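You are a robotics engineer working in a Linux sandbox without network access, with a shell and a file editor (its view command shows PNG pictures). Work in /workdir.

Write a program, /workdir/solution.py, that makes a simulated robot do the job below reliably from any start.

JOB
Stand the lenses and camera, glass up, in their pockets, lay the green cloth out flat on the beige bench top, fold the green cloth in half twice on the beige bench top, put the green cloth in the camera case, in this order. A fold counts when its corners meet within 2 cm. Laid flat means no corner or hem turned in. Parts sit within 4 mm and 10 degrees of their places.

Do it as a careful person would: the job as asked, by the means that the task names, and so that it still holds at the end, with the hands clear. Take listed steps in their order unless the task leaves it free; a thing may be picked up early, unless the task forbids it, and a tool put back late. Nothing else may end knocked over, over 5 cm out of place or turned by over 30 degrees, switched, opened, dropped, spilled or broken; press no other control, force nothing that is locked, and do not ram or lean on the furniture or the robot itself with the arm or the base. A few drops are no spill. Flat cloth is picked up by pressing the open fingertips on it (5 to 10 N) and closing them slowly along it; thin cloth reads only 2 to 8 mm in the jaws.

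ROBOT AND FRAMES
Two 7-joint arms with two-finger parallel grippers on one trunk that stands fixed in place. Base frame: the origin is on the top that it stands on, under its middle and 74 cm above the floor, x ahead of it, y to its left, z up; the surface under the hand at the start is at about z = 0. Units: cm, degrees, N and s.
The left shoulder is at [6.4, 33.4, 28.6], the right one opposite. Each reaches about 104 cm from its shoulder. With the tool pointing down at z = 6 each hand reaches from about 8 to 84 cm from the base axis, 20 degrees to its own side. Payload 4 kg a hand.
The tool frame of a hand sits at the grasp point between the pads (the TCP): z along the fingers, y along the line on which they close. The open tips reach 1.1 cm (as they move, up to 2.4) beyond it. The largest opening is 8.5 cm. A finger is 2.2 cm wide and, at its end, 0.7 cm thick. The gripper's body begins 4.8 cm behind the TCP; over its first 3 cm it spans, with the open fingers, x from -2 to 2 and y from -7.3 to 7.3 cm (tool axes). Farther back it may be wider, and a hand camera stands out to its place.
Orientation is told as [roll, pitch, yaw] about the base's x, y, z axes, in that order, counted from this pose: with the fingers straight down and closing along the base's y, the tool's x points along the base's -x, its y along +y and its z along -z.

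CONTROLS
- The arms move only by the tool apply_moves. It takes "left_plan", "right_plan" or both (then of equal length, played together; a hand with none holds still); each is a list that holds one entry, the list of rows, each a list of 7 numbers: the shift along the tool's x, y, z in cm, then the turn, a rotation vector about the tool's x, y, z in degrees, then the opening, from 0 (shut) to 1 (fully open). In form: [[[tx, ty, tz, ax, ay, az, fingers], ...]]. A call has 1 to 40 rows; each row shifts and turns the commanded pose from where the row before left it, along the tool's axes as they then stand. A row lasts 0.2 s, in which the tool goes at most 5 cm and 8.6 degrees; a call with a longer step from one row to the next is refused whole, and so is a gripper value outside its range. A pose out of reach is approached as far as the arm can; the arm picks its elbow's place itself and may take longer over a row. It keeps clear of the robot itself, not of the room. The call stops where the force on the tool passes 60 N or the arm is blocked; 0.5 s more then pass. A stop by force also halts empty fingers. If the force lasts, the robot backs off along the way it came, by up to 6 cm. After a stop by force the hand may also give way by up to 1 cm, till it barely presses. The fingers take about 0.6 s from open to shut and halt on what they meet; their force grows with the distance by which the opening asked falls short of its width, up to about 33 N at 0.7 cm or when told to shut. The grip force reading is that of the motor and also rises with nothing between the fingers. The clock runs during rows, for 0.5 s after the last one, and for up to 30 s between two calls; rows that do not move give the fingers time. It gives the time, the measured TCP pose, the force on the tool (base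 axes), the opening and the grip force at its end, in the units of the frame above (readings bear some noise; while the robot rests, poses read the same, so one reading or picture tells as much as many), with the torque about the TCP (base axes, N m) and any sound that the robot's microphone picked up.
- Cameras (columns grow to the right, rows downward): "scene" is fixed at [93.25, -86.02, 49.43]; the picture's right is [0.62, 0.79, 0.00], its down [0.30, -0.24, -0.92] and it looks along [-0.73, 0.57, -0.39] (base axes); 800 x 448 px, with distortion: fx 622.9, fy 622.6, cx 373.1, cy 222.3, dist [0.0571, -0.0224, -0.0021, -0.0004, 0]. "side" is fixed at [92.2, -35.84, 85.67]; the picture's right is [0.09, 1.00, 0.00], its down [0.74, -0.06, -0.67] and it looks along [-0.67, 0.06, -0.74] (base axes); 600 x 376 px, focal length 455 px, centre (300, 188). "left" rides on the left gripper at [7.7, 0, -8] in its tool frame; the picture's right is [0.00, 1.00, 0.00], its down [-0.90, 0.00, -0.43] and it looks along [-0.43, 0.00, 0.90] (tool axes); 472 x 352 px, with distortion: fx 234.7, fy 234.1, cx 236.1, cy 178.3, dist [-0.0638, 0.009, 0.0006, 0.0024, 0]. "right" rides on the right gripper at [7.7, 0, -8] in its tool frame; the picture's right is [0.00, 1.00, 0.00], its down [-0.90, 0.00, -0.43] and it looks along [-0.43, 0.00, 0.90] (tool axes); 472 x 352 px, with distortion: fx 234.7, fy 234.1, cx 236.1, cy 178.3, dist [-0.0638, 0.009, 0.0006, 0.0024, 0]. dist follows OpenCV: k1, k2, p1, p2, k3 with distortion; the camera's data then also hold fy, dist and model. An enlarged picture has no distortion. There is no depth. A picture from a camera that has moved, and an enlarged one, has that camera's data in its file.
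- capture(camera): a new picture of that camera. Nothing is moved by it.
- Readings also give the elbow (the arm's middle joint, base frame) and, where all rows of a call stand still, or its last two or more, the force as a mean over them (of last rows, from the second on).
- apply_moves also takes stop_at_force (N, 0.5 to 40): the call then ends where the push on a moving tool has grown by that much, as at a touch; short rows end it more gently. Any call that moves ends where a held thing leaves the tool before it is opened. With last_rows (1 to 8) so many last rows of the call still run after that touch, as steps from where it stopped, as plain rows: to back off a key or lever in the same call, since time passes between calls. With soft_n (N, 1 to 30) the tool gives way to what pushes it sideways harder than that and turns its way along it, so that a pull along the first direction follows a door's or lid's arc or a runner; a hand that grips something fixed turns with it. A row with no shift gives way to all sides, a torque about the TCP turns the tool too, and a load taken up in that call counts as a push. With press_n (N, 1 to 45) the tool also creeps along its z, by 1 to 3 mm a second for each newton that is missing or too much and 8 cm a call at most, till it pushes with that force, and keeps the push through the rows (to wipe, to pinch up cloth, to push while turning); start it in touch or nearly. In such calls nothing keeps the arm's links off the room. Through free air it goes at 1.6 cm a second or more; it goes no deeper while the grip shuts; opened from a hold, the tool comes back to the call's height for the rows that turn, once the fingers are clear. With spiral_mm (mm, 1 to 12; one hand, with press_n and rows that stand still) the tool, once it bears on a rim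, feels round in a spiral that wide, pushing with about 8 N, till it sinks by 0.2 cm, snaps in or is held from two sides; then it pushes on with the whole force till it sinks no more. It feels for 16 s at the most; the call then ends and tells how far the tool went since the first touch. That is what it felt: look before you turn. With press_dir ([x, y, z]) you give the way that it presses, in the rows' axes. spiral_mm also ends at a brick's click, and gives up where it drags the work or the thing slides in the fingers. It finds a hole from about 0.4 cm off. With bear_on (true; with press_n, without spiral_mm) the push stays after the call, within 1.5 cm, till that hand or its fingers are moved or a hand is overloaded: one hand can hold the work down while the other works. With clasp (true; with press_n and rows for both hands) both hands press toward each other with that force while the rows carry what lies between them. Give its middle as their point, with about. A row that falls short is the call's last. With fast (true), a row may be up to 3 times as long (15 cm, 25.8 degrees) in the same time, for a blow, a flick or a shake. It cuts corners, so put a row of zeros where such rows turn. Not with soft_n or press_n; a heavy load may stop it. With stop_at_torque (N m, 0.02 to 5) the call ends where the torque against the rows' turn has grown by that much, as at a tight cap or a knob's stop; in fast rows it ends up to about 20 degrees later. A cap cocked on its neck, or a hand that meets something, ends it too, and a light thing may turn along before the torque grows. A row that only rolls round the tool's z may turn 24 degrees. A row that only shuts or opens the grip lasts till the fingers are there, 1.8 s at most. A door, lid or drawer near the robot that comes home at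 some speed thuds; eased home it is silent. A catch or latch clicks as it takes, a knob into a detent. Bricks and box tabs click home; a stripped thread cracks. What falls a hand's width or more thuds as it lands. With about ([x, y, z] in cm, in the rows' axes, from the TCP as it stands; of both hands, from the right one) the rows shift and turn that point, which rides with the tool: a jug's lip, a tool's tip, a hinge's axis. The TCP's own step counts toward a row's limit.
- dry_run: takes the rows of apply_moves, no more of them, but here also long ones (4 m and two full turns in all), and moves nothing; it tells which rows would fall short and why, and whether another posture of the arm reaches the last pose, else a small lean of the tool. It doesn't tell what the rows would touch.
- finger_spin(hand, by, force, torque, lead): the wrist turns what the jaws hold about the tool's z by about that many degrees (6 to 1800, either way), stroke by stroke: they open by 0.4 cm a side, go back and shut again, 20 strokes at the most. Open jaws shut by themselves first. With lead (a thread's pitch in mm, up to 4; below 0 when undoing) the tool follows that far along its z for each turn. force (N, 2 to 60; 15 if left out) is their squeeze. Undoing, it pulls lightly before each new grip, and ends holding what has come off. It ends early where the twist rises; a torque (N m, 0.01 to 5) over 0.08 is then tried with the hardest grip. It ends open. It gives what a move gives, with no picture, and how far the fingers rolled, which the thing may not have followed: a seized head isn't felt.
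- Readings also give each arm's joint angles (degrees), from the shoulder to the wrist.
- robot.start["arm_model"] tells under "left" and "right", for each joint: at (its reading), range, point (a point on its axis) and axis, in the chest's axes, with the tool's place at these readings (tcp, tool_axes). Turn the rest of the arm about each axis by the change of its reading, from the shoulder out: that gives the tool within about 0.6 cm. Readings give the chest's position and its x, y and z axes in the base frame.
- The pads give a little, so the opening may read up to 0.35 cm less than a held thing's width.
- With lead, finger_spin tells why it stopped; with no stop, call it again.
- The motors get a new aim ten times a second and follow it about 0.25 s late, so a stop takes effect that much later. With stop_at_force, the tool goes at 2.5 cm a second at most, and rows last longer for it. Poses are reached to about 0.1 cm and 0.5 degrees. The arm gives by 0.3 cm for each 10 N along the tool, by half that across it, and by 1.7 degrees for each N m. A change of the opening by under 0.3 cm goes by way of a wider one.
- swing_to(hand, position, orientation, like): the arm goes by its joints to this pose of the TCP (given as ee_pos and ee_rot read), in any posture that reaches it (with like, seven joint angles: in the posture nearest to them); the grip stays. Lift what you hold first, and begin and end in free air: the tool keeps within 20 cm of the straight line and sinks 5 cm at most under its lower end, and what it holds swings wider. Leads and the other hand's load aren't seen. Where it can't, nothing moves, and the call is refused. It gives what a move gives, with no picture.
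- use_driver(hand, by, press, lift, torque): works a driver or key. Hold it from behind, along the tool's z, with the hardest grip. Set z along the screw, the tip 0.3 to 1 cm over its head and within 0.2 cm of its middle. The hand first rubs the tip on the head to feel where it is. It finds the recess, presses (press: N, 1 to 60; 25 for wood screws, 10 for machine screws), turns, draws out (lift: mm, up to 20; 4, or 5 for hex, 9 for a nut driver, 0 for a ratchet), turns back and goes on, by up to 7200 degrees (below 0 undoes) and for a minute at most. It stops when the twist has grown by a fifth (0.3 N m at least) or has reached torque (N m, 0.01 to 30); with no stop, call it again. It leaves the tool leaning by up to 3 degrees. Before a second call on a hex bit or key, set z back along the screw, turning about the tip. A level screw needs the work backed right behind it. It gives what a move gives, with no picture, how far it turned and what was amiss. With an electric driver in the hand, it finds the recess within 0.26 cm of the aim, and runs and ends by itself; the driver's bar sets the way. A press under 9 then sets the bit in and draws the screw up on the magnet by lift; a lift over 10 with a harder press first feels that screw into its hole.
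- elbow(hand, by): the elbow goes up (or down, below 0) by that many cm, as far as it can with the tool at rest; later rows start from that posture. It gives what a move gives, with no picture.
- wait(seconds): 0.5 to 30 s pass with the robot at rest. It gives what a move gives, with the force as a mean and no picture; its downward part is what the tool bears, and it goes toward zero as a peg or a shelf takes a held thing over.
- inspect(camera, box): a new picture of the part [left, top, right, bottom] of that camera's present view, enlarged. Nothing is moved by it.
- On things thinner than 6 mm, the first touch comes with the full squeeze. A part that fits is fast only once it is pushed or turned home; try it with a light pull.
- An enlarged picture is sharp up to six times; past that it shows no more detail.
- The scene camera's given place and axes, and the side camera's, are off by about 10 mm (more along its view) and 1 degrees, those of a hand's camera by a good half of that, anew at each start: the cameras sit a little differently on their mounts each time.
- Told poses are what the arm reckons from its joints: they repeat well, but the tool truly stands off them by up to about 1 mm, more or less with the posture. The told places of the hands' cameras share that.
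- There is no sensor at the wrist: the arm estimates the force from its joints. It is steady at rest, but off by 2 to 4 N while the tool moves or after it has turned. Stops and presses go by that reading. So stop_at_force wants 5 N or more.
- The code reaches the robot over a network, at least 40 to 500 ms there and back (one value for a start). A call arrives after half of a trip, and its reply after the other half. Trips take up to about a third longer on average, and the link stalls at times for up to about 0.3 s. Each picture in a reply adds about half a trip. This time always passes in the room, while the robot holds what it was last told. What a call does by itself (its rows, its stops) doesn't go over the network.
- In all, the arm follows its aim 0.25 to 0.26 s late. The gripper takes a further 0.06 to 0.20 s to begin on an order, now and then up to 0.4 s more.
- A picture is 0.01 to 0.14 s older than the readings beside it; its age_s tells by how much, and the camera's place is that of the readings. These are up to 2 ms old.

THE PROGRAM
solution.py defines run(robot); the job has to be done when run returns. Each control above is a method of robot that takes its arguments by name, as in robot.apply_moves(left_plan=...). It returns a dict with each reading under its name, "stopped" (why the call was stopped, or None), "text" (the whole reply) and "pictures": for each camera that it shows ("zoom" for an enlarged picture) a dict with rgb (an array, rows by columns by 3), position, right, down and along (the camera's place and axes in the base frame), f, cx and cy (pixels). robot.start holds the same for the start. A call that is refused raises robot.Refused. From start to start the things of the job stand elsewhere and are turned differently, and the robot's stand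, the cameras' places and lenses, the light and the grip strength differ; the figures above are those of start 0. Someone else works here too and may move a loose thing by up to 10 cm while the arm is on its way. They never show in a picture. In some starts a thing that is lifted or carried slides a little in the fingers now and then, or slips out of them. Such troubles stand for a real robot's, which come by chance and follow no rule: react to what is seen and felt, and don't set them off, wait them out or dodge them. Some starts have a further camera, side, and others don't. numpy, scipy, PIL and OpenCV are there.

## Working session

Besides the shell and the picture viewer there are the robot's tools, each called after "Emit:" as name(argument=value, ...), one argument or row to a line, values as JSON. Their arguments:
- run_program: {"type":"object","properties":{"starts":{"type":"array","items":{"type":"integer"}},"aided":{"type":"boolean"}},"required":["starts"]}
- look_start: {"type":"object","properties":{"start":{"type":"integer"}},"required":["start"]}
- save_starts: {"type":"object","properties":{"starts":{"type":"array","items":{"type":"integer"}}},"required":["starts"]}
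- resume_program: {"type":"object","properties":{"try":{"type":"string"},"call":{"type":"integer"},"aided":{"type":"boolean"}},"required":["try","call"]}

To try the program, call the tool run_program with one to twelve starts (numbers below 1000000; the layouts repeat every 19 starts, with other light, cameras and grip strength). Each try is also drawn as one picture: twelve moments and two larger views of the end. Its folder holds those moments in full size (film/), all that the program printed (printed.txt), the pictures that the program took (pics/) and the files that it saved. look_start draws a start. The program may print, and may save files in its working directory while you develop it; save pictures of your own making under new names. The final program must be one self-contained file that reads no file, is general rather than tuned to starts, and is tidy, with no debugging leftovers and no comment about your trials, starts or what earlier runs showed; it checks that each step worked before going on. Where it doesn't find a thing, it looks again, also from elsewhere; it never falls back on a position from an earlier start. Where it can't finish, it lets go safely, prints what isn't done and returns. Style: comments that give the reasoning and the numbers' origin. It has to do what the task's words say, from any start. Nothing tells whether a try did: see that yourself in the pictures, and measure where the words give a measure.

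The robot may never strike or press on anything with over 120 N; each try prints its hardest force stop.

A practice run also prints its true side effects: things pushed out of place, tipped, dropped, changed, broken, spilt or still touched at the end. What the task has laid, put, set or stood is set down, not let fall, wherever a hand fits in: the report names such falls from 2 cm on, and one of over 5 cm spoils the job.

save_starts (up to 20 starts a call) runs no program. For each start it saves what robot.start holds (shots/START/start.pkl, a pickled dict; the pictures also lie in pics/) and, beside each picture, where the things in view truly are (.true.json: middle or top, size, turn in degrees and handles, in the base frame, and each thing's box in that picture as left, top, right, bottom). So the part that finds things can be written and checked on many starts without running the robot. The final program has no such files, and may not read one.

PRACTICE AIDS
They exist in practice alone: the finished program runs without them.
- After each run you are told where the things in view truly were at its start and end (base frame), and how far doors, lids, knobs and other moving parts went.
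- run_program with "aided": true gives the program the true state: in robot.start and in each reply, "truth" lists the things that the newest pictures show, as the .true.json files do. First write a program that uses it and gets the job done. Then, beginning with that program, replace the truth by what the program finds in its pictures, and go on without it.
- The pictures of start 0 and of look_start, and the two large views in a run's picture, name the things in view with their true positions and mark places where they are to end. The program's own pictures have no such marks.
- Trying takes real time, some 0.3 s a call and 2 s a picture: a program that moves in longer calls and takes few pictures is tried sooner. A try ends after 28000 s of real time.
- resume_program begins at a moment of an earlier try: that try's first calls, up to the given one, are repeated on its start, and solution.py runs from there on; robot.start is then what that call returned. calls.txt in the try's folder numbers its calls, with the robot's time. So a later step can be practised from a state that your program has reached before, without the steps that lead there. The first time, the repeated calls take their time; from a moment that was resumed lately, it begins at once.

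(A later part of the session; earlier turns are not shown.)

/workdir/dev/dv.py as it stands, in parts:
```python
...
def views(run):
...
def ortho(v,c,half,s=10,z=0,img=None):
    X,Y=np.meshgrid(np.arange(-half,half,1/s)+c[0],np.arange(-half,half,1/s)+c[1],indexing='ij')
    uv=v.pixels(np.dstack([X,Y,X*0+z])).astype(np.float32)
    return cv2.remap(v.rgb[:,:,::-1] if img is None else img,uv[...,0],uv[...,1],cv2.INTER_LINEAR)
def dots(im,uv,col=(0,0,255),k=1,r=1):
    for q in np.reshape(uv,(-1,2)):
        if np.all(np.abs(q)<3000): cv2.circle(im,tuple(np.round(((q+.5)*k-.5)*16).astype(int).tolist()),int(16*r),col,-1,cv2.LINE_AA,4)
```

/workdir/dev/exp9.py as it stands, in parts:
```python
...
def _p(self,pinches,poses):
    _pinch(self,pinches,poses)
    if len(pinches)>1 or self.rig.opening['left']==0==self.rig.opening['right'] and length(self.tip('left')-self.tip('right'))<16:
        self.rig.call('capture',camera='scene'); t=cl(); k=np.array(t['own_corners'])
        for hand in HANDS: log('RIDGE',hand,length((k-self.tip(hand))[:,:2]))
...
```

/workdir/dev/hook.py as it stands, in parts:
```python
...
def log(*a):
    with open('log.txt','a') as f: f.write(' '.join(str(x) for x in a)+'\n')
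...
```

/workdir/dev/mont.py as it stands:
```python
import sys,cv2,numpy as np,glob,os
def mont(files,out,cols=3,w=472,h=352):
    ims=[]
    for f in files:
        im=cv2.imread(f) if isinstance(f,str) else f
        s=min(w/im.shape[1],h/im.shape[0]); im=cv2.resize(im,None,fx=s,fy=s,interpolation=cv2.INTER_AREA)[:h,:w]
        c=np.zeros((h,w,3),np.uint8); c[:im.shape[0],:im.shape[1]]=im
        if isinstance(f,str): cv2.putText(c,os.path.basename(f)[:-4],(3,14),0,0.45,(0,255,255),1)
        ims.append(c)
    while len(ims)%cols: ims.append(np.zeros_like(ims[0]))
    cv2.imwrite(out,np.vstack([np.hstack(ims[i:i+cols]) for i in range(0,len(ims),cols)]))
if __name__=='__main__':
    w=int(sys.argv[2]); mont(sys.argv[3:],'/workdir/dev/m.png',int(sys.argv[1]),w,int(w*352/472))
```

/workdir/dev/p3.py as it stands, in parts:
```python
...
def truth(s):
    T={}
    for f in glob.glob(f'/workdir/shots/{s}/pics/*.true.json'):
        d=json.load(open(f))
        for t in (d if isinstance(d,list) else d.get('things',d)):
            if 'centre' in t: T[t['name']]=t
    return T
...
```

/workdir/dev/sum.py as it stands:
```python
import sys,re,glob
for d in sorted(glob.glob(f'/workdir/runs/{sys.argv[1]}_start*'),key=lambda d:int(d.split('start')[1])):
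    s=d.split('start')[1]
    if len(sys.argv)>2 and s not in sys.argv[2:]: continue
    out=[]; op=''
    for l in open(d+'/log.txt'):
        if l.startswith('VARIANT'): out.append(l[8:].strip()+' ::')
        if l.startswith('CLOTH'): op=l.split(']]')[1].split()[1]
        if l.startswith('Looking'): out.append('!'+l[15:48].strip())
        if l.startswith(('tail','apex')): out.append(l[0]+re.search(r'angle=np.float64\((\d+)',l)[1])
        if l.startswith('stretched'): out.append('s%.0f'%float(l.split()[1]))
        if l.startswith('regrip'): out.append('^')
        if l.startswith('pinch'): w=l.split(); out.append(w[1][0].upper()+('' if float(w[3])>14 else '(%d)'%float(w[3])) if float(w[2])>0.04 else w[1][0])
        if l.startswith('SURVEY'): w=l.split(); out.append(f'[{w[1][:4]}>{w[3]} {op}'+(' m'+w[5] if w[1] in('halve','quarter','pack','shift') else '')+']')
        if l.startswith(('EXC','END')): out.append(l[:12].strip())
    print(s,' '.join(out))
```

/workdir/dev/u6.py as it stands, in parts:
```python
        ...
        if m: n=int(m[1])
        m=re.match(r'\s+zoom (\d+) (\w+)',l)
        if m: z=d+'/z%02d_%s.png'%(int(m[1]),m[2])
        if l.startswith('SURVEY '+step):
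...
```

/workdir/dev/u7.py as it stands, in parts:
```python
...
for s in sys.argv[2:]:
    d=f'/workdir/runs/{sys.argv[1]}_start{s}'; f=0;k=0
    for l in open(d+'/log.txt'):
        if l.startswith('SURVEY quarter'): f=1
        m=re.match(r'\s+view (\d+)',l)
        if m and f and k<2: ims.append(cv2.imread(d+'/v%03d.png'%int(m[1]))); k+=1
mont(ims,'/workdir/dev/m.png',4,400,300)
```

Emit:
run_program(
  starts=[50,51,52,53,54,55,56,57,58,59,60,61],
  aided=true,
)

```text
start 50: the program ran to its end; ended at 306 s after 115 calls; force stops 0; side effects: none; picture: runs/017_start50/film.png
truly, at the start (base frame, cm): silver lens middle [54.5, 43.1, 1.9], turned 120.0 degrees; black lens middle [25.1, 37.3, 3.6], turned 90.0 degrees; gold lens middle [35.1, 43.8, 2.1], turned -87.0 degrees; blue camera middle [42.2, 43.6, 2.5], turned -40.0 degrees; green cloth middle [28.9, -43.8, 1.8], its own corners [[25.2, -51.5, 0.1], [18.7, -43.2, 0.5], [36.4, -43.7, 1.6], [31.0, -51.4, 0.1]], 22% lying open; beige bench top top [16.5, 10.5, 0.0], turned 90.0 degrees; camera case top [39.9, 21.0, 1.3], turned 90.0 degrees; camera kit board middle [36.5, 25.5, 0.5], turned 90.0 degrees; camera case middle [36.5, 21.0, 2.2], turned 90.0 degrees
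truly, at the end (base frame, cm): silver lens middle [54.5, 43.1, 1.9], turned 120.0 degrees; black lens middle [25.1, 37.3, 3.6], turned 90.0 degrees; gold lens middle [35.1, 43.8, 2.1], turned -87.0 degrees; blue camera middle [42.2, 43.6, 2.5], turned -40.0 degrees; green cloth middle [37.2, -32.9, 0.1], its own corners [[53.1, -13.9, 0.1], [54.8, -48.2, 0.8], [20.3, -51.4, 0.1], [18.6, -17.0, 0.8]], 97% lying open; beige bench top top [16.5, 10.5, 0.0], turned 90.0 degrees; camera case top [39.9, 21.0, 1.3], turned 90.0 degrees; camera case middle [36.5, 21.0, 2.2], turned 90.0 degrees; camera kit board middle [36.5, 25.5, 0.5], turned 90.0 degrees

start 51: the program ran to its end; ended at 317 s after 123 calls; force stops 0; side effects: none; picture: runs/017_start51/film.png
truly, at the start (base frame, cm): silver lens middle [43.8, 13.5, 2.4], turned 6.0 degrees; black lens middle [47.2, 5.7, 3.6], turned 176.0 degrees; gold lens middle [51.5, 10.7, 3.0], turned 46.0 degrees; blue camera middle [29.3, 22.9, 2.0], turned -13.0 degrees; green cloth middle [28.2, -78.8, 2.0], its own corners [[24.3, -89.9, 0.1], [18.5, -78.2, 0.2], [39.1, -76.5, 1.3], [33.1, -85.4, 0.3]], 20% lying open; beige bench top top [16.5, -19.5, 0.0], turned 90.0 degrees; camera case top [39.9, -9.0, 1.3], turned 90.0 degrees; camera kit board middle [36.5, -4.5, 0.5], turned 90.0 degrees; camera case middle [36.5, -9.0, 2.2], turned 90.0 degrees
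truly, at the end (base frame, cm): silver lens middle [43.8, 13.5, 2.4], turned 6.0 degrees; black lens middle [47.2, 5.7, 3.6], turned 176.0 degrees; gold lens middle [51.5, 10.7, 3.0], turned 46.0 degrees; blue camera middle [29.3, 22.9, 2.0], turned -13.0 degrees; green cloth middle [37.0, -40.1, 0.2], its own corners [[53.0, -21.1, 0.4], [54.6, -55.2, 0.7], [23.8, -58.9, 1.2], [24.7, -24.0, 0.2]], 90% lying open; beige bench top top [16.5, -19.5, 0.0], turned 90.0 degrees; camera case top [39.9, -9.0, 1.3], turned 90.0 degrees; camera kit board middle [36.5, -4.5, 0.5], turned 90.0 degrees; camera case middle [36.5, -9.0, 2.2], turned 90.0 degrees

start 52: the program ran to its end; ended at 353 s after 136 calls; force stops 0; side effects: none; picture: runs/017_start52/film.png
truly, at the start (base frame, cm): silver lens middle [37.6, 44.4, 1.9], turned 56.0 degrees; black lens middle [35.5, 51.7, 2.7], turned -39.0 degrees; gold lens middle [55.9, 33.6, 2.1], turned -158.0 degrees; blue camera middle [29.3, 36.7, 2.9], turned -99.0 degrees; green cloth middle [22.5, -39.7, 1.8], its own corners [[22.8, -47.0, 0.1], [13.5, -44.0, 0.1], [30.1, -31.0, 0.1], [26.9, -45.6, 0.2]], 24% lying open; beige bench top top [16.5, 10.5, 0.0], turned 90.0 degrees; camera case top [39.9, 21.0, 1.3], turned 90.0 degrees; camera kit board middle [36.5, 25.5, 0.5], turned 90.0 degrees; camera case middle [36.5, 21.0, 2.2], turned 90.0 degrees
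truly, at the end (base frame, cm): silver lens middle [37.6, 44.4, 1.9], turned 56.0 degrees; black lens middle [35.5, 51.7, 2.7], turned -39.0 degrees; gold lens middle [55.9, 33.6, 2.1], turned -158.0 degrees; blue camera middle [29.3, 36.7, 2.9], turned -99.0 degrees; green cloth middle [34.6, -41.1, 1.7], its own corners [[33.3, -40.8, 4.7], [40.3, -35.3, 1.0], [44.1, -50.3, 0.4], [26.4, -47.2, 3.0]], 18% lying open; beige bench top top [16.5, 10.5, 0.0], turned 90.0 degrees; camera case top [39.9, 21.0, 1.3], turned 90.0 degrees; camera case middle [36.5, 21.0, 2.2], turned 90.0 degrees; camera kit board middle [36.5, 25.5, 0.5], turned 90.0 degrees

start 53: the program ran to its end; ended at 235 s after 82 calls; force stops 0; side effects: none; picture: runs/017_start53/film.png
truly, at the start (base frame, cm): silver lens middle [40.5, 16.1, 1.8], turned -5.0 degrees; black lens middle [48.2, 15.6, 1.4], turned 178.0 degrees; gold lens middle [31.3, 18.9, 2.1], turned -9.0 degrees; blue camera middle [47.0, 6.6, 2.9], turned -83.0 degrees; green cloth middle [24.3, -77.2, 1.7], its own corners [[18.1, -83.1, 0.1], [13.9, -72.8, 0.4], [39.1, -76.5, 0.3], [22.7, -84.1, 0.9]], 24% lying open; beige bench top top [16.5, -19.5, 0.0], turned 90.0 degrees; camera case top [39.9, -9.0, 1.3], turned 90.0 degrees; camera kit board middle [36.5, -4.5, 0.5], turned 90.0 degrees; camera case middle [36.5, -9.0, 2.2], turned 90.0 degrees
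truly, at the end (base frame, cm): silver lens middle [40.5, 16.1, 1.8], turned -5.0 degrees; black lens middle [48.2, 15.6, 1.4], turned 178.0 degrees; gold lens middle [31.3, 18.9, 2.1], turned -9.0 degrees; blue camera middle [47.0, 6.6, 2.9], turned -83.0 degrees; green cloth middle [39.1, -43.7, 0.1], its own corners [[23.2, -25.4, 1.4], [19.9, -58.6, 0.6], [54.8, -63.2, 0.4], [57.8, -27.9, 0.1]], 97% lying open; beige bench top top [16.5, -19.5, 0.0], turned 90.0 degrees; camera case top [39.9, -9.0, 1.3], turned 90.0 degrees; camera kit board middle [36.5, -4.5, 0.5], turned 90.0 degrees; camera case middle [36.5, -9.0, 2.2], turned 90.0 degrees

start 54: the program ran to its end; ended at 358 s after 153 calls; force stops 0; side effects: none; picture: runs/017_start54/film.png
truly, at the start (base frame, cm): silver lens middle [52.8, 6.8, 2.8], turned -36.0 degrees; black lens middle [55.6, 14.6, 2.7], turned 106.0 degrees; gold lens middle [39.6, 18.0, 2.1], turned 3.0 degrees; blue camera middle [46.3, 11.4, 2.9], turned 93.0 degrees; green cloth middle [18.4, -73.6, 1.9], its own corners [[19.6, -81.5, 0.1], [9.5, -78.8, 0.7], [25.3, -67.5, 0.1], [24.6, -78.9, 0.1]], 23% lying open; beige bench top top [16.5, -19.5, 0.0], turned 90.0 degrees; camera case top [39.9, -9.0, 1.3], turned 90.0 degrees; camera kit board middle [36.5, -4.5, 0.5], turned 90.0 degrees; camera case middle [36.5, -9.0, 2.2], turned 90.0 degrees
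truly, at the end (base frame, cm): silver lens middle [52.8, 6.8, 2.8], turned -36.0 degrees; black lens middle [55.6, 14.6, 2.7], turned 106.0 degrees; gold lens middle [39.6, 18.0, 2.1], turned 3.0 degrees; blue camera middle [46.3, 11.4, 2.9], turned 93.0 degrees; green cloth middle [30.3, -46.6, 0.2], its own corners [[20.4, -23.2, 0.6], [46.2, -45.6, 0.9], [24.0, -70.8, 0.1], [45.5, -45.8, 0.1]], 53% lying open; beige bench top top [16.5, -19.5, 0.0], turned 90.0 degrees; camera case top [39.9, -9.0, 1.3], turned 90.0 degrees; camera kit board middle [36.5, -4.5, 0.5], turned 90.0 degrees; camera case middle [36.5, -9.0, 2.2], turned 90.0 degrees

start 55: the program ran to its end; ended at 388 s after 133 calls; force stops 0; side effects: none; picture: runs/017_start55/film.png
truly, at the start (base frame, cm): silver lens middle [40.3, 7.3, 2.8], turned 90.0 degrees; black lens middle [34.3, 9.9, 3.6], turned -171.0 degrees; gold lens middle [51.9, 13.7, 2.1], turned 24.0 degrees; blue camera middle [44.2, 17.3, 2.0], turned 12.0 degrees; green cloth middle [23.0, -74.4, 2.1], its own corners [[22.7, -83.0, 0.1], [13.0, -77.3, 0.7], [31.6, -66.2, 0.1], [26.5, -80.3, 0.4]], 24% lying open; beige bench top top [16.5, -19.5, 0.0], turned 90.0 degrees; camera case top [39.9, -9.0, 1.3], turned 90.0 degrees; camera kit board middle [36.5, -4.5, 0.5], turned 90.0 degrees; camera case middle [36.5, -9.0, 2.2], turned 90.0 degrees
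truly, at the end (base frame, cm): silver lens middle [40.3, 7.3, 2.8], turned 90.0 degrees; black lens middle [34.3, 9.9, 3.6], turned -171.0 degrees; gold lens middle [51.9, 13.7, 2.1], turned 24.0 degrees; blue camera middle [44.2, 17.3, 2.0], turned 12.0 degrees; green cloth middle [34.6, -44.2, 1.2], its own corners [[30.0, -40.2, 3.5], [27.1, -41.6, 2.2], [45.6, -40.8, 0.1], [28.2, -52.2, 0.1]], 19% lying open; beige bench top top [16.5, -19.5, 0.0], turned 90.0 degrees; camera case top [39.9, -9.0, 1.3], turned 90.0 degrees; camera kit board middle [36.5, -4.5, 0.5], turned 90.0 degrees; camera case middle [36.5, -9.0, 2.2], turned 90.0 degrees

start 56: the program ran to its end; ended at 602 s after 222 calls; force stops 0; side effects: none; picture: runs/017_start56/film.png
truly, at the start (base frame, cm): silver lens middle [40.3, 37.3, 2.8], turned 90.0 degrees; black lens middle [46.7, 45.3, 1.4], turned -180.0 degrees; gold lens middle [35.1, 37.3, 3.0], turned 41.0 degrees; blue camera middle [24.5, 47.5, 2.0], turned -60.0 degrees; green cloth middle [18.5, -43.6, 1.7], its own corners [[18.5, -52.7, 0.1], [9.2, -46.3, 0.4], [28.7, -39.9, 0.1], [20.5, -50.8, 0.1]], 25% lying open; beige bench top top [16.5, 10.5, 0.0], turned 90.0 degrees; camera case top [39.9, 21.0, 1.3], turned 90.0 degrees; camera kit board middle [36.5, 25.5, 0.5], turned 90.0 degrees; camera case middle [36.5, 21.0, 2.2], turned 90.0 degrees
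truly, at the end (base frame, cm): silver lens middle [40.3, 37.3, 2.8], turned 90.0 degrees; black lens middle [46.7, 45.3, 1.4], turned -180.0 degrees; gold lens middle [35.1, 37.3, 3.0], turned 41.0 degrees; blue camera middle [24.5, 47.5, 2.0], turned -60.0 degrees; green cloth middle [40.1, 20.9, 1.7], its own corners [[47.1, 12.9, 2.1], [48.3, 11.7, 1.4], [48.1, 11.5, 1.8], [48.9, 14.0, 1.6]], 26% lying open; beige bench top top [16.5, 10.5, 0.0], turned 90.0 degrees; camera case top [39.9, 21.0, 1.3], turned 90.0 degrees; camera case middle [36.5, 21.0, 2.2], turned 90.0 degrees; camera kit board middle [36.5, 25.5, 0.5], turned 90.0 degrees

start 57: the program ran to its end; ended at 468 s after 171 calls; force stops 0; side effects: none; picture: runs/017_start57/film.png
truly, at the start (base frame, cm): silver lens middle [45.5, 8.2, 2.8], turned -157.0 degrees; black lens middle [30.3, 17.3, 2.7], turned -10.0 degrees; gold lens middle [51.9, 5.3, 3.0], turned 37.0 degrees; blue camera middle [50.6, 14.5, 2.0], turned 2.0 degrees; green cloth middle [27.1, -67.5, 1.6], its own corners [[22.1, -74.5, 0.1], [18.0, -68.2, 0.1], [40.0, -69.1, 0.1], [25.6, -75.7, 0.1]], 27% lying open; beige bench top top [16.5, -19.5, 0.0], turned 90.0 degrees; camera case top [39.9, -9.0, 1.3], turned 90.0 degrees; camera kit board middle [36.5, -4.5, 0.5], turned 90.0 degrees; camera case middle [36.5, -9.0, 2.2], turned 90.0 degrees
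truly, at the end (base frame, cm): silver lens middle [45.5, 8.2, 2.8], turned -157.0 degrees; black lens middle [30.3, 17.3, 2.7], turned -10.0 degrees; gold lens middle [51.9, 5.3, 3.0], turned 37.0 degrees; blue camera middle [50.6, 14.5, 2.0], turned 2.0 degrees; green cloth middle [40.1, -9.9, 1.7], its own corners [[46.8, -19.1, 2.4], [46.8, -19.1, 1.4], [48.6, -18.7, 1.4], [48.3, -17.8, 1.5]], 25% lying open; beige bench top top [16.5, -19.5, 0.0], turned 90.0 degrees; camera case top [39.9, -9.0, 1.3], turned 90.0 degrees; camera case middle [36.5, -9.0, 2.2], turned 90.0 degrees; camera kit board middle [36.5, -4.5, 0.5], turned 90.0 degrees

start 58: the program ran to its end; ended at 340 s after 128 calls; force stops 0; side effects: none; picture: runs/017_start58/film.png
truly, at the start (base frame, cm): silver lens middle [51.8, 7.2, 2.8], turned 45.0 degrees; black lens middle [33.1, 8.6, 3.6], turned 64.0 degrees; gold lens middle [43.8, 23.5, 2.1], turned -167.0 degrees; blue camera middle [40.0, 14.5, 2.0], turned 169.0 degrees; green cloth middle [28.1, -77.1, 1.7], its own corners [[29.9, -85.4, 0.1], [19.5, -80.7, 0.2], [36.5, -66.8, 0.1], [33.5, -82.6, 0.1]], 23% lying open; beige bench top top [16.5, -19.5, 0.0], turned 90.0 degrees; camera case top [39.9, -9.0, 1.3], turned 90.0 degrees; camera kit board middle [36.5, -4.5, 0.5], turned 90.0 degrees; camera case middle [36.5, -9.0, 2.2], turned 90.0 degrees
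truly, at the end (base frame, cm): silver lens middle [51.8, 7.2, 2.8], turned 45.0 degrees; black lens middle [33.1, 8.6, 3.6], turned 64.0 degrees; gold lens middle [43.8, 23.5, 2.1], turned -167.0 degrees; blue camera middle [40.0, 14.5, 2.0], turned 169.0 degrees; green cloth middle [45.0, -32.5, 0.3], its own corners [[55.8, -38.4, 0.8], [52.2, -40.9, 0.9], [52.5, -41.3, 0.1], [54.0, -40.3, 0.7]], 27% lying open; beige bench top top [16.5, -19.5, 0.0], turned 90.0 degrees; camera case top [39.9, -9.0, 1.3], turned 90.0 degrees; camera case middle [36.5, -9.0, 2.2], turned 90.0 degrees; camera kit board middle [36.5, -4.5, 0.5], turned 90.0 degrees

start 59: the program ran to its end; ended at 428 s after 175 calls; force stops 0; side effects: none; picture: runs/017_start59/film.png
truly, at the start (base frame, cm): silver lens middle [42.5, 14.3, 1.9], turned -89.0 degrees; black lens middle [38.0, 8.0, 3.6], turned -99.0 degrees; gold lens middle [54.9, 10.7, 2.1], turned 26.0 degrees; blue camera middle [34.6, 19.2, 2.0], turned 90.0 degrees; green cloth middle [24.6, -73.0, 1.5], its own corners [[24.4, -80.4, 0.1], [15.1, -78.6, 0.1], [33.2, -68.0, 0.1], [28.7, -79.7, 0.2]], 25% lying open; beige bench top top [16.5, -19.5, 0.0], turned 90.0 degrees; camera case top [39.9, -9.0, 1.3], turned 90.0 degrees; camera kit board middle [36.5, -4.5, 0.5], turned 90.0 degrees; camera case middle [36.5, -9.0, 2.2], turned 90.0 degrees
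truly, at the end (base frame, cm): silver lens middle [42.5, 14.3, 1.9], turned -89.0 degrees; black lens middle [38.0, 8.0, 3.6], turned -99.0 degrees; gold lens middle [54.9, 10.7, 2.1], turned 26.0 degrees; blue camera middle [34.6, 19.2, 2.0], turned 90.0 degrees; green cloth middle [40.8, -9.0, 1.6], its own corners [[49.5, -16.0, 1.7], [49.4, -17.7, 1.5], [50.1, -18.0, 1.4], [46.9, -18.3, 1.5]], 27% lying open; beige bench top top [16.5, -19.5, 0.0], turned 90.0 degrees; camera case top [39.9, -9.0, 1.3], turned 90.0 degrees; camera case middle [36.5, -9.0, 2.2], turned 90.0 degrees; camera kit board middle [36.5, -4.5, 0.5], turned 90.0 degrees

start 60: the program ran to its end; ended at 369 s after 128 calls; force stops 0; side effects: none; picture: runs/017_start60/film.png
truly, at the start (base frame, cm): silver lens middle [53.9, 49.9, 1.9], turned -162.0 degrees; black lens middle [36.7, 40.5, 3.6], turned -156.0 degrees; gold lens middle [31.6, 35.6, 3.0], turned 71.0 degrees; blue camera middle [42.8, 44.6, 2.4], turned -61.0 degrees; green cloth middle [23.2, -37.6, 2.0], its own corners [[19.7, -47.1, 0.1], [14.1, -37.3, 0.2], [32.0, -37.2, 0.1], [25.2, -44.0, 0.1]], 22% lying open; beige bench top top [16.5, 10.5, 0.0], turned 90.0 degrees; camera case top [39.9, 21.0, 1.3], turned 90.0 degrees; camera case middle [36.5, 21.0, 2.2], turned 90.0 degrees; camera kit board middle [36.5, 25.5, 0.5], turned 90.0 degrees
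truly, at the end (base frame, cm): silver lens middle [53.9, 49.9, 1.9], turned -162.0 degrees; black lens middle [36.7, 40.5, 3.6], turned -156.0 degrees; gold lens middle [31.6, 35.6, 3.0], turned 71.0 degrees; blue camera middle [42.8, 44.6, 2.4], turned -61.0 degrees; green cloth middle [44.9, -25.2, 0.3], its own corners [[55.1, -32.6, 0.1], [51.9, -33.7, 0.2], [52.4, -34.1, 0.1], [53.5, -33.4, 0.4]], 26% lying open; beige bench top top [16.5, 10.5, 0.0], turned 90.0 degrees; camera case top [39.9, 21.0, 1.3], turned 90.0 degrees; camera case middle [36.5, 21.0, 2.2], turned 90.0 degrees; camera kit board middle [36.5, 25.5, 0.5], turned 90.0 degrees

start 61: the program ran to its end; ended at 360 s after 129 calls; force stops 0; side effects: none; picture: runs/017_start61/film.png
truly, at the start (base frame, cm): silver lens middle [51.7, 13.4, 2.4], turned 142.0 degrees; black lens middle [29.2, 6.0, 3.6], turned -3.0 degrees; gold lens middle [33.8, 15.3, 1.1], turned -179.0 degrees; blue camera middle [26.1, 21.8, 2.0], turned -97.0 degrees; green cloth middle [26.1, -71.9, 1.7], its own corners [[26.2, -82.3, 0.1], [17.0, -76.5, 0.1], [33.8, -69.0, 0.1], [29.9, -76.2, 0.2]], 22% lying open; beige bench top top [16.5, -19.5, 0.0], turned 90.0 degrees; camera case top [39.9, -9.0, 1.3], turned 90.0 degrees; camera kit board middle [36.5, -4.5, 0.5], turned 90.0 degrees; camera case middle [36.5, -9.0, 2.2], turned 90.0 degrees
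truly, at the end (base frame, cm): silver lens middle [51.7, 13.4, 2.4], turned 142.0 degrees; black lens middle [29.2, 6.0, 3.6], turned -3.0 degrees; gold lens middle [33.8, 15.3, 1.1], turned -179.0 degrees; blue camera middle [26.1, 21.8, 2.0], turned -97.0 degrees; green cloth middle [45.2, -33.8, 0.3], its own corners [[52.5, -44.2, 0.1], [52.7, -41.2, 0.1], [52.6, -41.6, 0.1], [50.5, -44.9, 0.1]], 28% lying open; beige bench top top [16.5, -19.5, 0.0], turned 90.0 degrees; camera case top [39.9, -9.0, 1.3], turned 90.0 degrees; camera case middle [36.5, -9.0, 2.2], turned 90.0 degrees; camera kit board middle [36.5, -4.5, 0.5], turned 90.0 degrees
```

```bash
cd /workdir/dev && python3 sum.py 017 && python3 u8.py 017 && grep -a -h "^SURVEY" ../runs/017_start5{0,1,2,3,4,5}/log.txt | grep -v heap | cut -c1-220
```

```text
50 6.5 :: [heap>0 0.22] ^ ^ ^ R(4) t94 t93 ^ ^ ^ L(5) s39 a111 R s31 [shak>0 0.91] ^ ^ ^ l R(7) ^ ^ ^ L(5) [lay_>0 0.97]
51 8.0 :: [heap>0 0.2] ^ ^ ^ R(4) t80 t81 ^ L s39 a114 ^ ^ ^ R(8) s31 [shak>0 0.97] ^ l r ^ L r ^ ^ R [lay_>0 0.9]
52 6.5 :: [heap>0 0.24] ^ ^ ^ R(5) t68 t70 L s39 a106 R s31 [shak>1 0.96] ^ ^ ^ L(6) R [halv>0 0.5 m0.4] R t128 ^ ^ ^ L(4) !stopped in row 19 (left hand): th [put_>0 0.18]
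53 8.0 :: [heap>0 0.24] R t95 t96 L s39 a109 ^ ^ ^ R(9) s31 [shak>0 0.97]
54 6.5 :: [heap>0 0.23] R t92 l l l l !the fingers get no hold of the cl [put_>0 0.21] R t80 t80 t80 ^ ^ ^ L(5) !the left hand fell short of its a !the right hand fell short of its [put_>0 0.36] ^ ^ ^ R(8) t89 L s39 a128 !the lowest point wasn't the next [put_>0 0.53]
55 8.0 :: [heap>0 0.24] R t84 ^ l ^ l ^ ^ l ^ ^ l !the fingers get no hold of the cl [put_>0 0.2] ^ ^ ^ R(9) t101 t99 t96 l ^ l l ^ ^ l !the fingers get no hold of the cl [put_>0 0.19]
56 6.5 :: [heap>0 0.25] ^ ^ R t96 t93 ^ ^ ^ L(7) s39 a110 ^ ^ ^ R(6) s31 [shak>0 0.89] ^ ^ ^ l R(5) ^ l ^ ^ ^ L(7) [lay_>1 0.97] ^ ^ ^ ^ ^ ^ L(4) R(5) [halv>2 0.5 m0.8] ^ ^ ^ L R(6) ^ ^ ^ L(10) [quar>3 0.26 m1.9] 3.6 0.18 :: L R R R ^ ^ ^ R(6) [pack>4 0.26 m2.6] END 4
57 8.0 :: [heap>0 0.27] ^ R t95 t97 ^ L s39 a108 R s31 [shak>0 0.95] ^ ^ ^ L(13) R [lay_>1 0.98] ^ ^ ^ L R(8) [halv>2 0.51 m1.3] L R [quar>3 0.26 m2.1] 3.6 0.18 :: ^ ^ ^ L(11) R [pack>4 0.25 m2.2] END 4
58 6.5 :: [heap>0 0.23] ^ ^ ^ R(10) t63 t62 L s39 a106 R s31 [shak>1 0.97] ^ ^ ^ ^ ^ ^ L(7) R(6) [halv>2 0.51 m0.8] L R [quar>0 0.27 m4.4]
59 8.0 :: [heap>0 0.25] ^ ^ ^ R(5) t80 t81 ^ ^ L s39 a106 ^ R s31 [shak>1 1.0] ^ ^ ^ ^ ^ ^ L(5) R(4) [halv>2 0.51 m0.5] L R [quar>3 0.26 m1.1] 2.8 0.18 :: ^ L R [shif>3 0.26 m1.6] 3.6 0.4 :: ^ L R [pack>4 0.27 m3.5] END 4
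60 6.5 :: [heap>0 0.22] R t97 l ^ ^ ^ L(10) s39 a108 ^ R s31 [shak>1 0.97] L R [halv>2 0.51 m1.1] L R [quar>0 0.26 m3.4]
61 8.0 :: [heap>0 0.22] ^ ^ R t95 ^ ^ ^ L(9) s39 a107 ^ ^ ^ R(9) s31 [shak>1 0.98] ^ ^ ^ ^ ^ ^ L(6) R(5) [halv>2 0.51 m0.6] ^ L R [quar>0 0.28 m4.3]
52 flat off [-1.2 -0.8  0.1  0.5  0.1 -0.1  0.2 -0.1] z [ 0.1  0.2  0.1  0.1] sides [ 34.1  35.5  35.3  34.0] shear L,R [-0.9  0.4]
52    halve top-bottom L [ 0.4 -0.0] R [ 0.4  0.2] -> 0 0.4
56 flat off [ 0.6 -0.5  0.9  0.4  0.2  0.6  0.0 -0.4] z [ 0.1  1.2  0.7  0.5] sides [ 34.7  35.4  35.6  35.9] shear L,R [-0.8  0.1]
56    halve top-bottom L [-0.1 -0.1] R [-0.6  0.2] -> 2 0.8
56     quarter along [-0.5  0.0  0.8 -0.4] across [ 0.5  0.2 -0.9  0.1] z [ 0.2  0.1  0.1  0.7] -> 3 1.9
56     pack along [-1.5  1.0  0.8 -0.3] across [ 0.8  0.0  0.2 -1.0] z [ 1.6  1.8  1.4  2.1] -> 4 2.6
57 flat off [ 0.5 -0.4  0.5  0.0 -0.2  0.5 -0.3  0.0] z [ 0.9  0.7  0.7  0.1] sides [ 34.9  35.8  35.5  35.8] shear L,R [-0.7 -0.1]
57    halve top-bottom L [-0.6 -0.6] R [-1.2  0.2] -> 2 1.3
57     quarter along [-0.6 -0.4  0.2  0.8] across [ 0.7  0.9 -1.0 -0.6] z [ 0.2  0.1  0.1  0.7] -> 3 2.1
57     pack along [-0.9  0.0  0.4  0.4] across [ 0.7  1.0 -0.8 -0.8] z [ 1.5  1.4  1.4  2.4] -> 4 2.2
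58 flat off [ 0.4 -1.1  0.7  0.8 -0.1 -0.1  0.0 -0.1] z [ 0.1  1.0  0.1  0.1] sides [ 34.6  35.8  35.3  35.1] shear L,R [-0.2  0.5]
58    halve top-bottom L [ 0.3  0.4] R [ 0.5 -0.0] -> 2 0.8
58     quarter along [-1.8  0.6  1.0  0.1] across [ 2.2 -1.4 -1.1  0.4] z [ 0.8  0.9  0.1  0.7] -> 0 4.4
59 flat off [ 0.6 -0.5  0.3  1.0  0.3  0.1  0.1  0.1] z [ 0.1  0.1  0.1  0.1] sides [ 35.7  35.4  35.1  35.5] shear L,R [ 0.6  0.0]
59    halve top-bottom L [ 0.3  0.3] R [ 0.5  0.3] -> 2 0.5
59     quarter along [ 0.1 -0.5 -0.0  0.5] across [ 0.2 -0.1  0.2 -0.4] z [ 0.2  0.2  0.1  0.5] -> 3 1.1
59     shift along [-0.3 -0.4  0.1  0.6] across [ 0.3  0.1  0.5 -0.9] z [ 0.2  0.2  0.1  0.5] -> 3 1.6
59     pack along [-1.5  0.2  0.4  0.9] across [ 0.4  0.4  1.2 -2.0] z [ 1.7  1.5  1.4  1.5] -> 4 3.5
60 flat off [ 0.3  1.0 -0.3  0.7 -0.1  0.0  0.0  0.0] z [ 0.1  0.1  0.1  0.1] sides [ 34.3  35.4  35.5  34.9] shear L,R [-0.2  1.0]
60    halve top-bottom L [ 0.8  0.1] R [ 1.1 -0.0] -> 2 1.1
60     quarter along [-0.9  0.3  0.7 -0.1] across [ 1.9 -1.3 -0.8  0.3] z [ 0.1  0.2  0.1  0.4] -> 0 3.4
61 flat off [ 0.7 -0.6 -0.1  0.8  0.0 -0.1  0.3 -0.1] z [ 0.1  0.1  0.1  0.1] sides [ 35.4  35.2  35.1  35.5] shear L,R [ 1.0  0.7]
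61    halve top-bottom L [ 0.4  0.3] R [ 0.6  0.1] -> 2 0.6
61     quarter along [ 1.2 -1.8 -1.4  2.1] across [ 0.6  0.4  0.3 -1.3] z [ 0.1  0.1  0.1  0.1] -> 0 4.3
SURVEY shake_out -> 0 miss 47.7 area 1156 gaps [0.86 1.46 0.11 0.15] sides [32.34 34.71 35.1  31.19] wav 1.13 [[16.7, -20.2], [20.0, -52.4], [54.4, -48.1], [47.2, -13.7]]
SURVEY lay_again -> 0 miss 49.8 area 1233 gaps [0.56 0.65 1.3  0.34] sides [34.33 35.93 35.55 35.95] wav 1.26 [[17.5, -17.2], [19.5, -51.5], [55.4, -49.5], [53.3, -14.0]]
SURVEY shake_out -> 0 miss 50.2 area 1226 gaps [0.24 1.74 0.05 0.29] sides [34.68 35.5  35.32 34.97] wav 1.30 [[20.8, -25.6], [19.4, -60.3], [54.9, -62.1], [55.7, -26.8]]
SURVEY lay_again -> 0 miss 47.8 area 1137 gaps [0.04 0.08 1.4  0.08] sides [35.38 33.71 35.55 30.31] wav 1.10 [[22.4, -23.5], [21.5, -58.9], [55.2, -56.4], [52.6, -20.9]]
SURVEY shake_out -> 1 miss 49.4 area 1210 gaps [0.09 0.52 0.11 0.17] sides [34.05 35.52 35.35 34.07] wav 0.73 [[21.3, -17.7], [20.9, -51.8], [56.4, -51.8], [55.3, -16.5]]
SURVEY halve -> 0 miss 0.4 area 631 gaps [0.19 0.04 0.21 0.33] sides [35.39 17.63 35.9  16.29] wav 1.31 [[45.1, -16.7], [16.1, -36.9], [26.8, -50.9], [55.5, -29.3]]
SURVEY put_down -> 0 miss 18.4 area 237 gaps [0.38 0.46 4.73 3.05] sides [ 8.72 20.27 28.36 16.1 ] wav 4.51 [[25.7, -37.8], [26.4, -46.5], [44.8, -54.9], [38.0, -27.4]]
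SURVEY shake_out -> 0 miss 49.3 area 1233 gaps [0.48 0.7  0.1  0.08] sides [35.24 35.53 35.43 35.24] wav 0.75 [[22.8, -24.3], [19.5, -59.4], [54.8, -63.1], [57.8, -27.8]]
SURVEY put_down -> 0 miss 17.7 area 264 gaps [1.37 1.12 0.01 3.3 ] sides [26.02 14.4  21.22  6.37] wav 4.86 [[48.2, -31.1], [25.8, -44.3], [39.1, -49.9], [53.6, -34.4]]
SURVEY put_down -> 0 miss 44.4 area 449 gaps [1.47 5.56 1.45 0.81] sides [ 7.89 50.92 25.06 35.7 ] wav 6.07 [[3.0, -38.2], [-2.0, -44.4], [48.5, -50.8], [37.3, -28.4]]
SURVEY put_down -> 0 miss 47.7 area 643 gaps [1.09 5.   0.04 0.07] sides [51.7  19.3  25.29 21.78] wav 10.94 [[18.9, -22.2], [20.0, -73.9], [33.9, -60.5], [36.3, -35.4]]
SURVEY put_down -> 0 miss 23.4 area 248 gaps [0.33 0.47 4.81 2.12] sides [13.1  15.59 29.83 18.76] wav 4.28 [[34.6, -34.0], [27.4, -44.9], [35.3, -58.3], [53.4, -34.5]]
SURVEY put_down -> 0 miss 20.8 area 236 gaps [2.16 0.57 0.78 1.02] sides [18.18 16.1   8.24 21.43] wav 1.48 [[25.7, -34.4], [27.8, -52.4], [43.4, -48.3], [46.2, -40.6]]
```

```bash
cd /workdir/dev && cat > u9.py <<'E'
# per start: after quarter/shift/pack: hanging zoom, top view, corner zooms
from dv import *
import re
ims=[]
COL=[(0,0,255),(255,0,0),(0,255,255),(255,0,255)]
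def top(v,half):
    t=v.truth['green cloth']; c=t['centre']; sc=125/half; r=ortho(v,c,half,sc,c[2]); r=np.clip(r*(200/np.percentile(r,90)),0,255).astype(np.uint8)
    for q,col in zip(np.array(t['own_corners'])[order],COL): dots(r,[(q[1]-c[1]+half)*sc,(q[0]-c[0]+half)*sc],col,r=1.5)
    return r
for s in sys.argv[2:]:
    d=f'/workdir/runs/{sys.argv[1]}_start{s}'; V=views(d.split('/')[-1]); z=None
    for l in open(d+'/log.txt'):
        m=re.match(r'\s+view (\d+)',l)
        if m: n=int(m[1])
        m=re.match(r'\s+zoom (\d+) (\w+)',l)
        if m: z=d+'/z%02d_%s.png'%(int(m[1]),m[2])
        if l.startswith('CLOTH'): k=np.array(eval(l[6:l.index(']]')+2]))
        if l.startswith('SURVEY') and l.split()[3]=='1': order=[np.linalg.norm(k[:,:2]-q,axis=1).argmin() for q in np.array(eval(l[l.rindex('[['):]))]
        if l.startswith(('SURVEY quarter','SURVEY shift','SURVEY pack')):
            im=cv2.imread(z); h,w=im.shape[:2]; im=im[:,(w-h)//2:(w+h)//2]; ims.append(np.clip(im*(230/np.percentile(im,85)),0,255).astype(np.uint8))
            a=top(V[n],13); cv2.putText(a,s+l.split()[1],(3,12),0,0.45,(0,0,255),1); ims.append(a)
            im=V[n+1].rgb[:,:,::-1]; h,w=im.shape[:2]; im=im[:,(w-h)//2:(w+h)//2]; ims.append(np.clip(im*(220/np.percentile(im,95)),0,255).astype(np.uint8))
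mont(ims,'/workdir/dev/m.png',6,260,260)
E
python3 u9.py 017 58 60 61 56 57 59; cd ../runs; for s in 58; do echo == $s; awk '/SURVEY shake/{f=1} /zoom 1/{f=0} f' 017_start$s/log.txt | sed -e 's/ el\[[^]]*\]//g' -e 's/^take.*} //' | cut -c1-150 | grep -v -e view -e shift_in -e regrip | tail -n +5; done
```

```text
== 58
   #87 222s/1023 apply l [ 35.18 -25.81   2.96] F[-1. -1. -1.] w3.51 g0 r [ 37.17 -56.23   2.99] F[ 0.  0. -0.] w3.47 g0 
   #88 224s/1032 apply l [ 35.26 -25.97   2.43] F[-1.  2.  8.] w3.51 g1 
   #89 226s/1042 apply r [ 37.21 -56.29   2.41] F[-1.  0.  6.] w3.47 g0 
   #90 228s/1055 apply l [ 35.29 -26.     2.56] F[-4. -1.  7.] w0.94 g0 r [ 37.3  -56.3    2.56] F[2. 0. 7.] w0.97 g0 
   #91 234s/1101 apply l [ 35.2  -25.94   2.56] F[-2. -1.  4.] w0.20 g14 
   #92 240s/1151 apply l [ 35.22 -25.92   2.57] F[-3. -1.  4.] w0.20 g12 
   #93 247s/1206 apply l [ 35.18 -25.83   2.54] F[-3.  0.  3.] w0.20 g8 
   #94 253s/1262 apply r [ 37.22 -56.23   2.51] F[-0.  1.  4.] w0.20 g9 
   #95 260s/1320 apply r [ 37.17 -56.26   2.52] F[1. 1. 3.] w0.20 g8 
   #96 266s/1381 apply r [ 37.19 -56.27   2.51] F[1. 0. 4.] w0.20 g7 
   #97 267s/1389 apply l [ 35.17 -25.79   3.28] F[-2. -0. -1.] w0.20 g8 r [ 37.18 -56.23   3.43] F[-0.  1.  1.] w0.20 g6 
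pinch left 0.2 7.7 [ 35.17 -25.79   0.88]
pinch right 0.2 6.4 [ 37.18 -56.22   1.03]
CLOTH [[19.1, -25.2, 0.1], [21.8, -59.0, 1.0], [53.2, -58.0, 0.1], [51.1, -22.7, 0.1]] 2.4 0.9 
RIDGE left [16.08 35.8  36.91 16.23]
RIDGE right [35.91 15.63 16.12 36.3 ]
   #99 271s/1432 apply l [ 61.6  -29.17  20.98] F[-3.  1. -1.] w0.20 g8 r [ 62.41 -60.01  21.11] F[0. 2. 2.] w0.20 g6 
CLOTH [[63.2, -27.7, 3.2], [60.7, -61.4, 3.1], [63.5, -62.9, 3.1], [63.6, -27.8, 3.3]] 20.4 0.11 
   #101 277s/1515 apply l [ 43.39 -25.98   4.23] F[-2. -0. -1.] w0.20 g8 r [ 20.95 -46.04   4.21] F[0. 2. 2.] w0.23 g7 
   #102 279s/1538 apply l [ 43.38 -25.99   4.22] F[-2.  1.  0.] w4.06 g0 r [ 20.95 -46.05   4.19] F[-0.  2.  1.] w4.06 g0 
   #103 281s/1545 apply l [ 41.73 -24.05  13.24] F[-1. -0. -1.] w4.02 g0 r [ 19.31 -44.11  13.18] F[ 1.  4. -0.] w4.06 g0 
   #104 285s/1552 apply l [40.08  7.5  29.99] F[-2. -0. -0.] w8.50 g0 
   #105 291s/1561 apply r [ 38.51 -43.53  30.11] F[-1. -0.  3.] w8.50 g0 
CLOTH [[54.8, -36.1, 0.6], [27.8, -58.5, 0.1], [27.4, -58.8, 0.7], [54.8, -36.6, 0.6]] 1.5 0.51 
SURVEY halve -> 2 miss 0.8 area 633 gaps [0.47 0.85 0.18 0.47] sides [35.49 17.99 36.13 17.9 ] wav 0.92 [[43.5, -22.6], [15.9, -45.0], [27.3, -59.0], 
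22.32773967186958 [(array([-9.26, -7.63,  0.  ]), 129.51123186914967), (array([18.52, 15.27, -0.  ]), 129.51123186914967)]
   #107 295s/1569 apply r [ 39.9  -45.76   7.02] F[ 1. -0.  2.] w6.51 g0 
   #109 299s/1577 apply l [ 31.47 -35.58   6.83] F[-2.  1. -1.] w6.51 g0 
   #111 301s/1582 apply l [ 31.57 -35.58   2.63] F[-2.  0.  1.] w6.51 g0 r [ 39.95 -45.96   2.71] F[ 0. -1.  4.] w6.51 g0 
   #112 303s/1596 apply l [ 31.65 -35.77   2.04] F[-2.  2.  8.] w6.59 g2 
   #113 305s/1612 apply r [ 40.   -45.98   2.17] F[-1.  1. 11.] w6.59 g2 
   #114 314s/1737 apply l [ 31.7  -35.95   2.72] F[-4.  0.  9.] w0.74 g0 r [ 40.24 -46.27   2.8 ] F[ 0.  0. 11.] w0.86 g2 
   #115 316s/1758 apply l [ 31.67 -35.82   2.69] F[-2. -0.  5.] w0.27 g29 
   #116 318s/1785 apply r [ 40.17 -46.23   2.79] F[ 2. -2.  6.] w0.23 g37 
   #117 319s/1798 apply l [ 31.54 -35.62   3.15] F[-3.  0. -2.] w0.27 g28 r [ 40.07 -46.17   3.52] F[-2. -0.  1.] w0.23 g38 
pinch left 0.27 28.1 [ 31.85 -36.01   0.8 ]
pinch right 0.23 37.9 [ 39.45 -45.41   1.33]
CLOTH [[52.7, -37.5, 0.5], [30.4, -56.8, 0.1], [30.2, -57.0, 0.7], [52.5, -38.6, 0.5]] 3.7 0.43 
RIDGE left [20.9  20.84 21.05 20.81]
RIDGE right [15.43 14.55 14.83 14.72]
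   #119 324s/1874 apply l [ 61.98 -24.99  19.52] F[-2. -1. -1.] w0.27 g28 r [ 62.49 -38.66  19.48] F[-0.  2.  3.] w0.23 g38 
```

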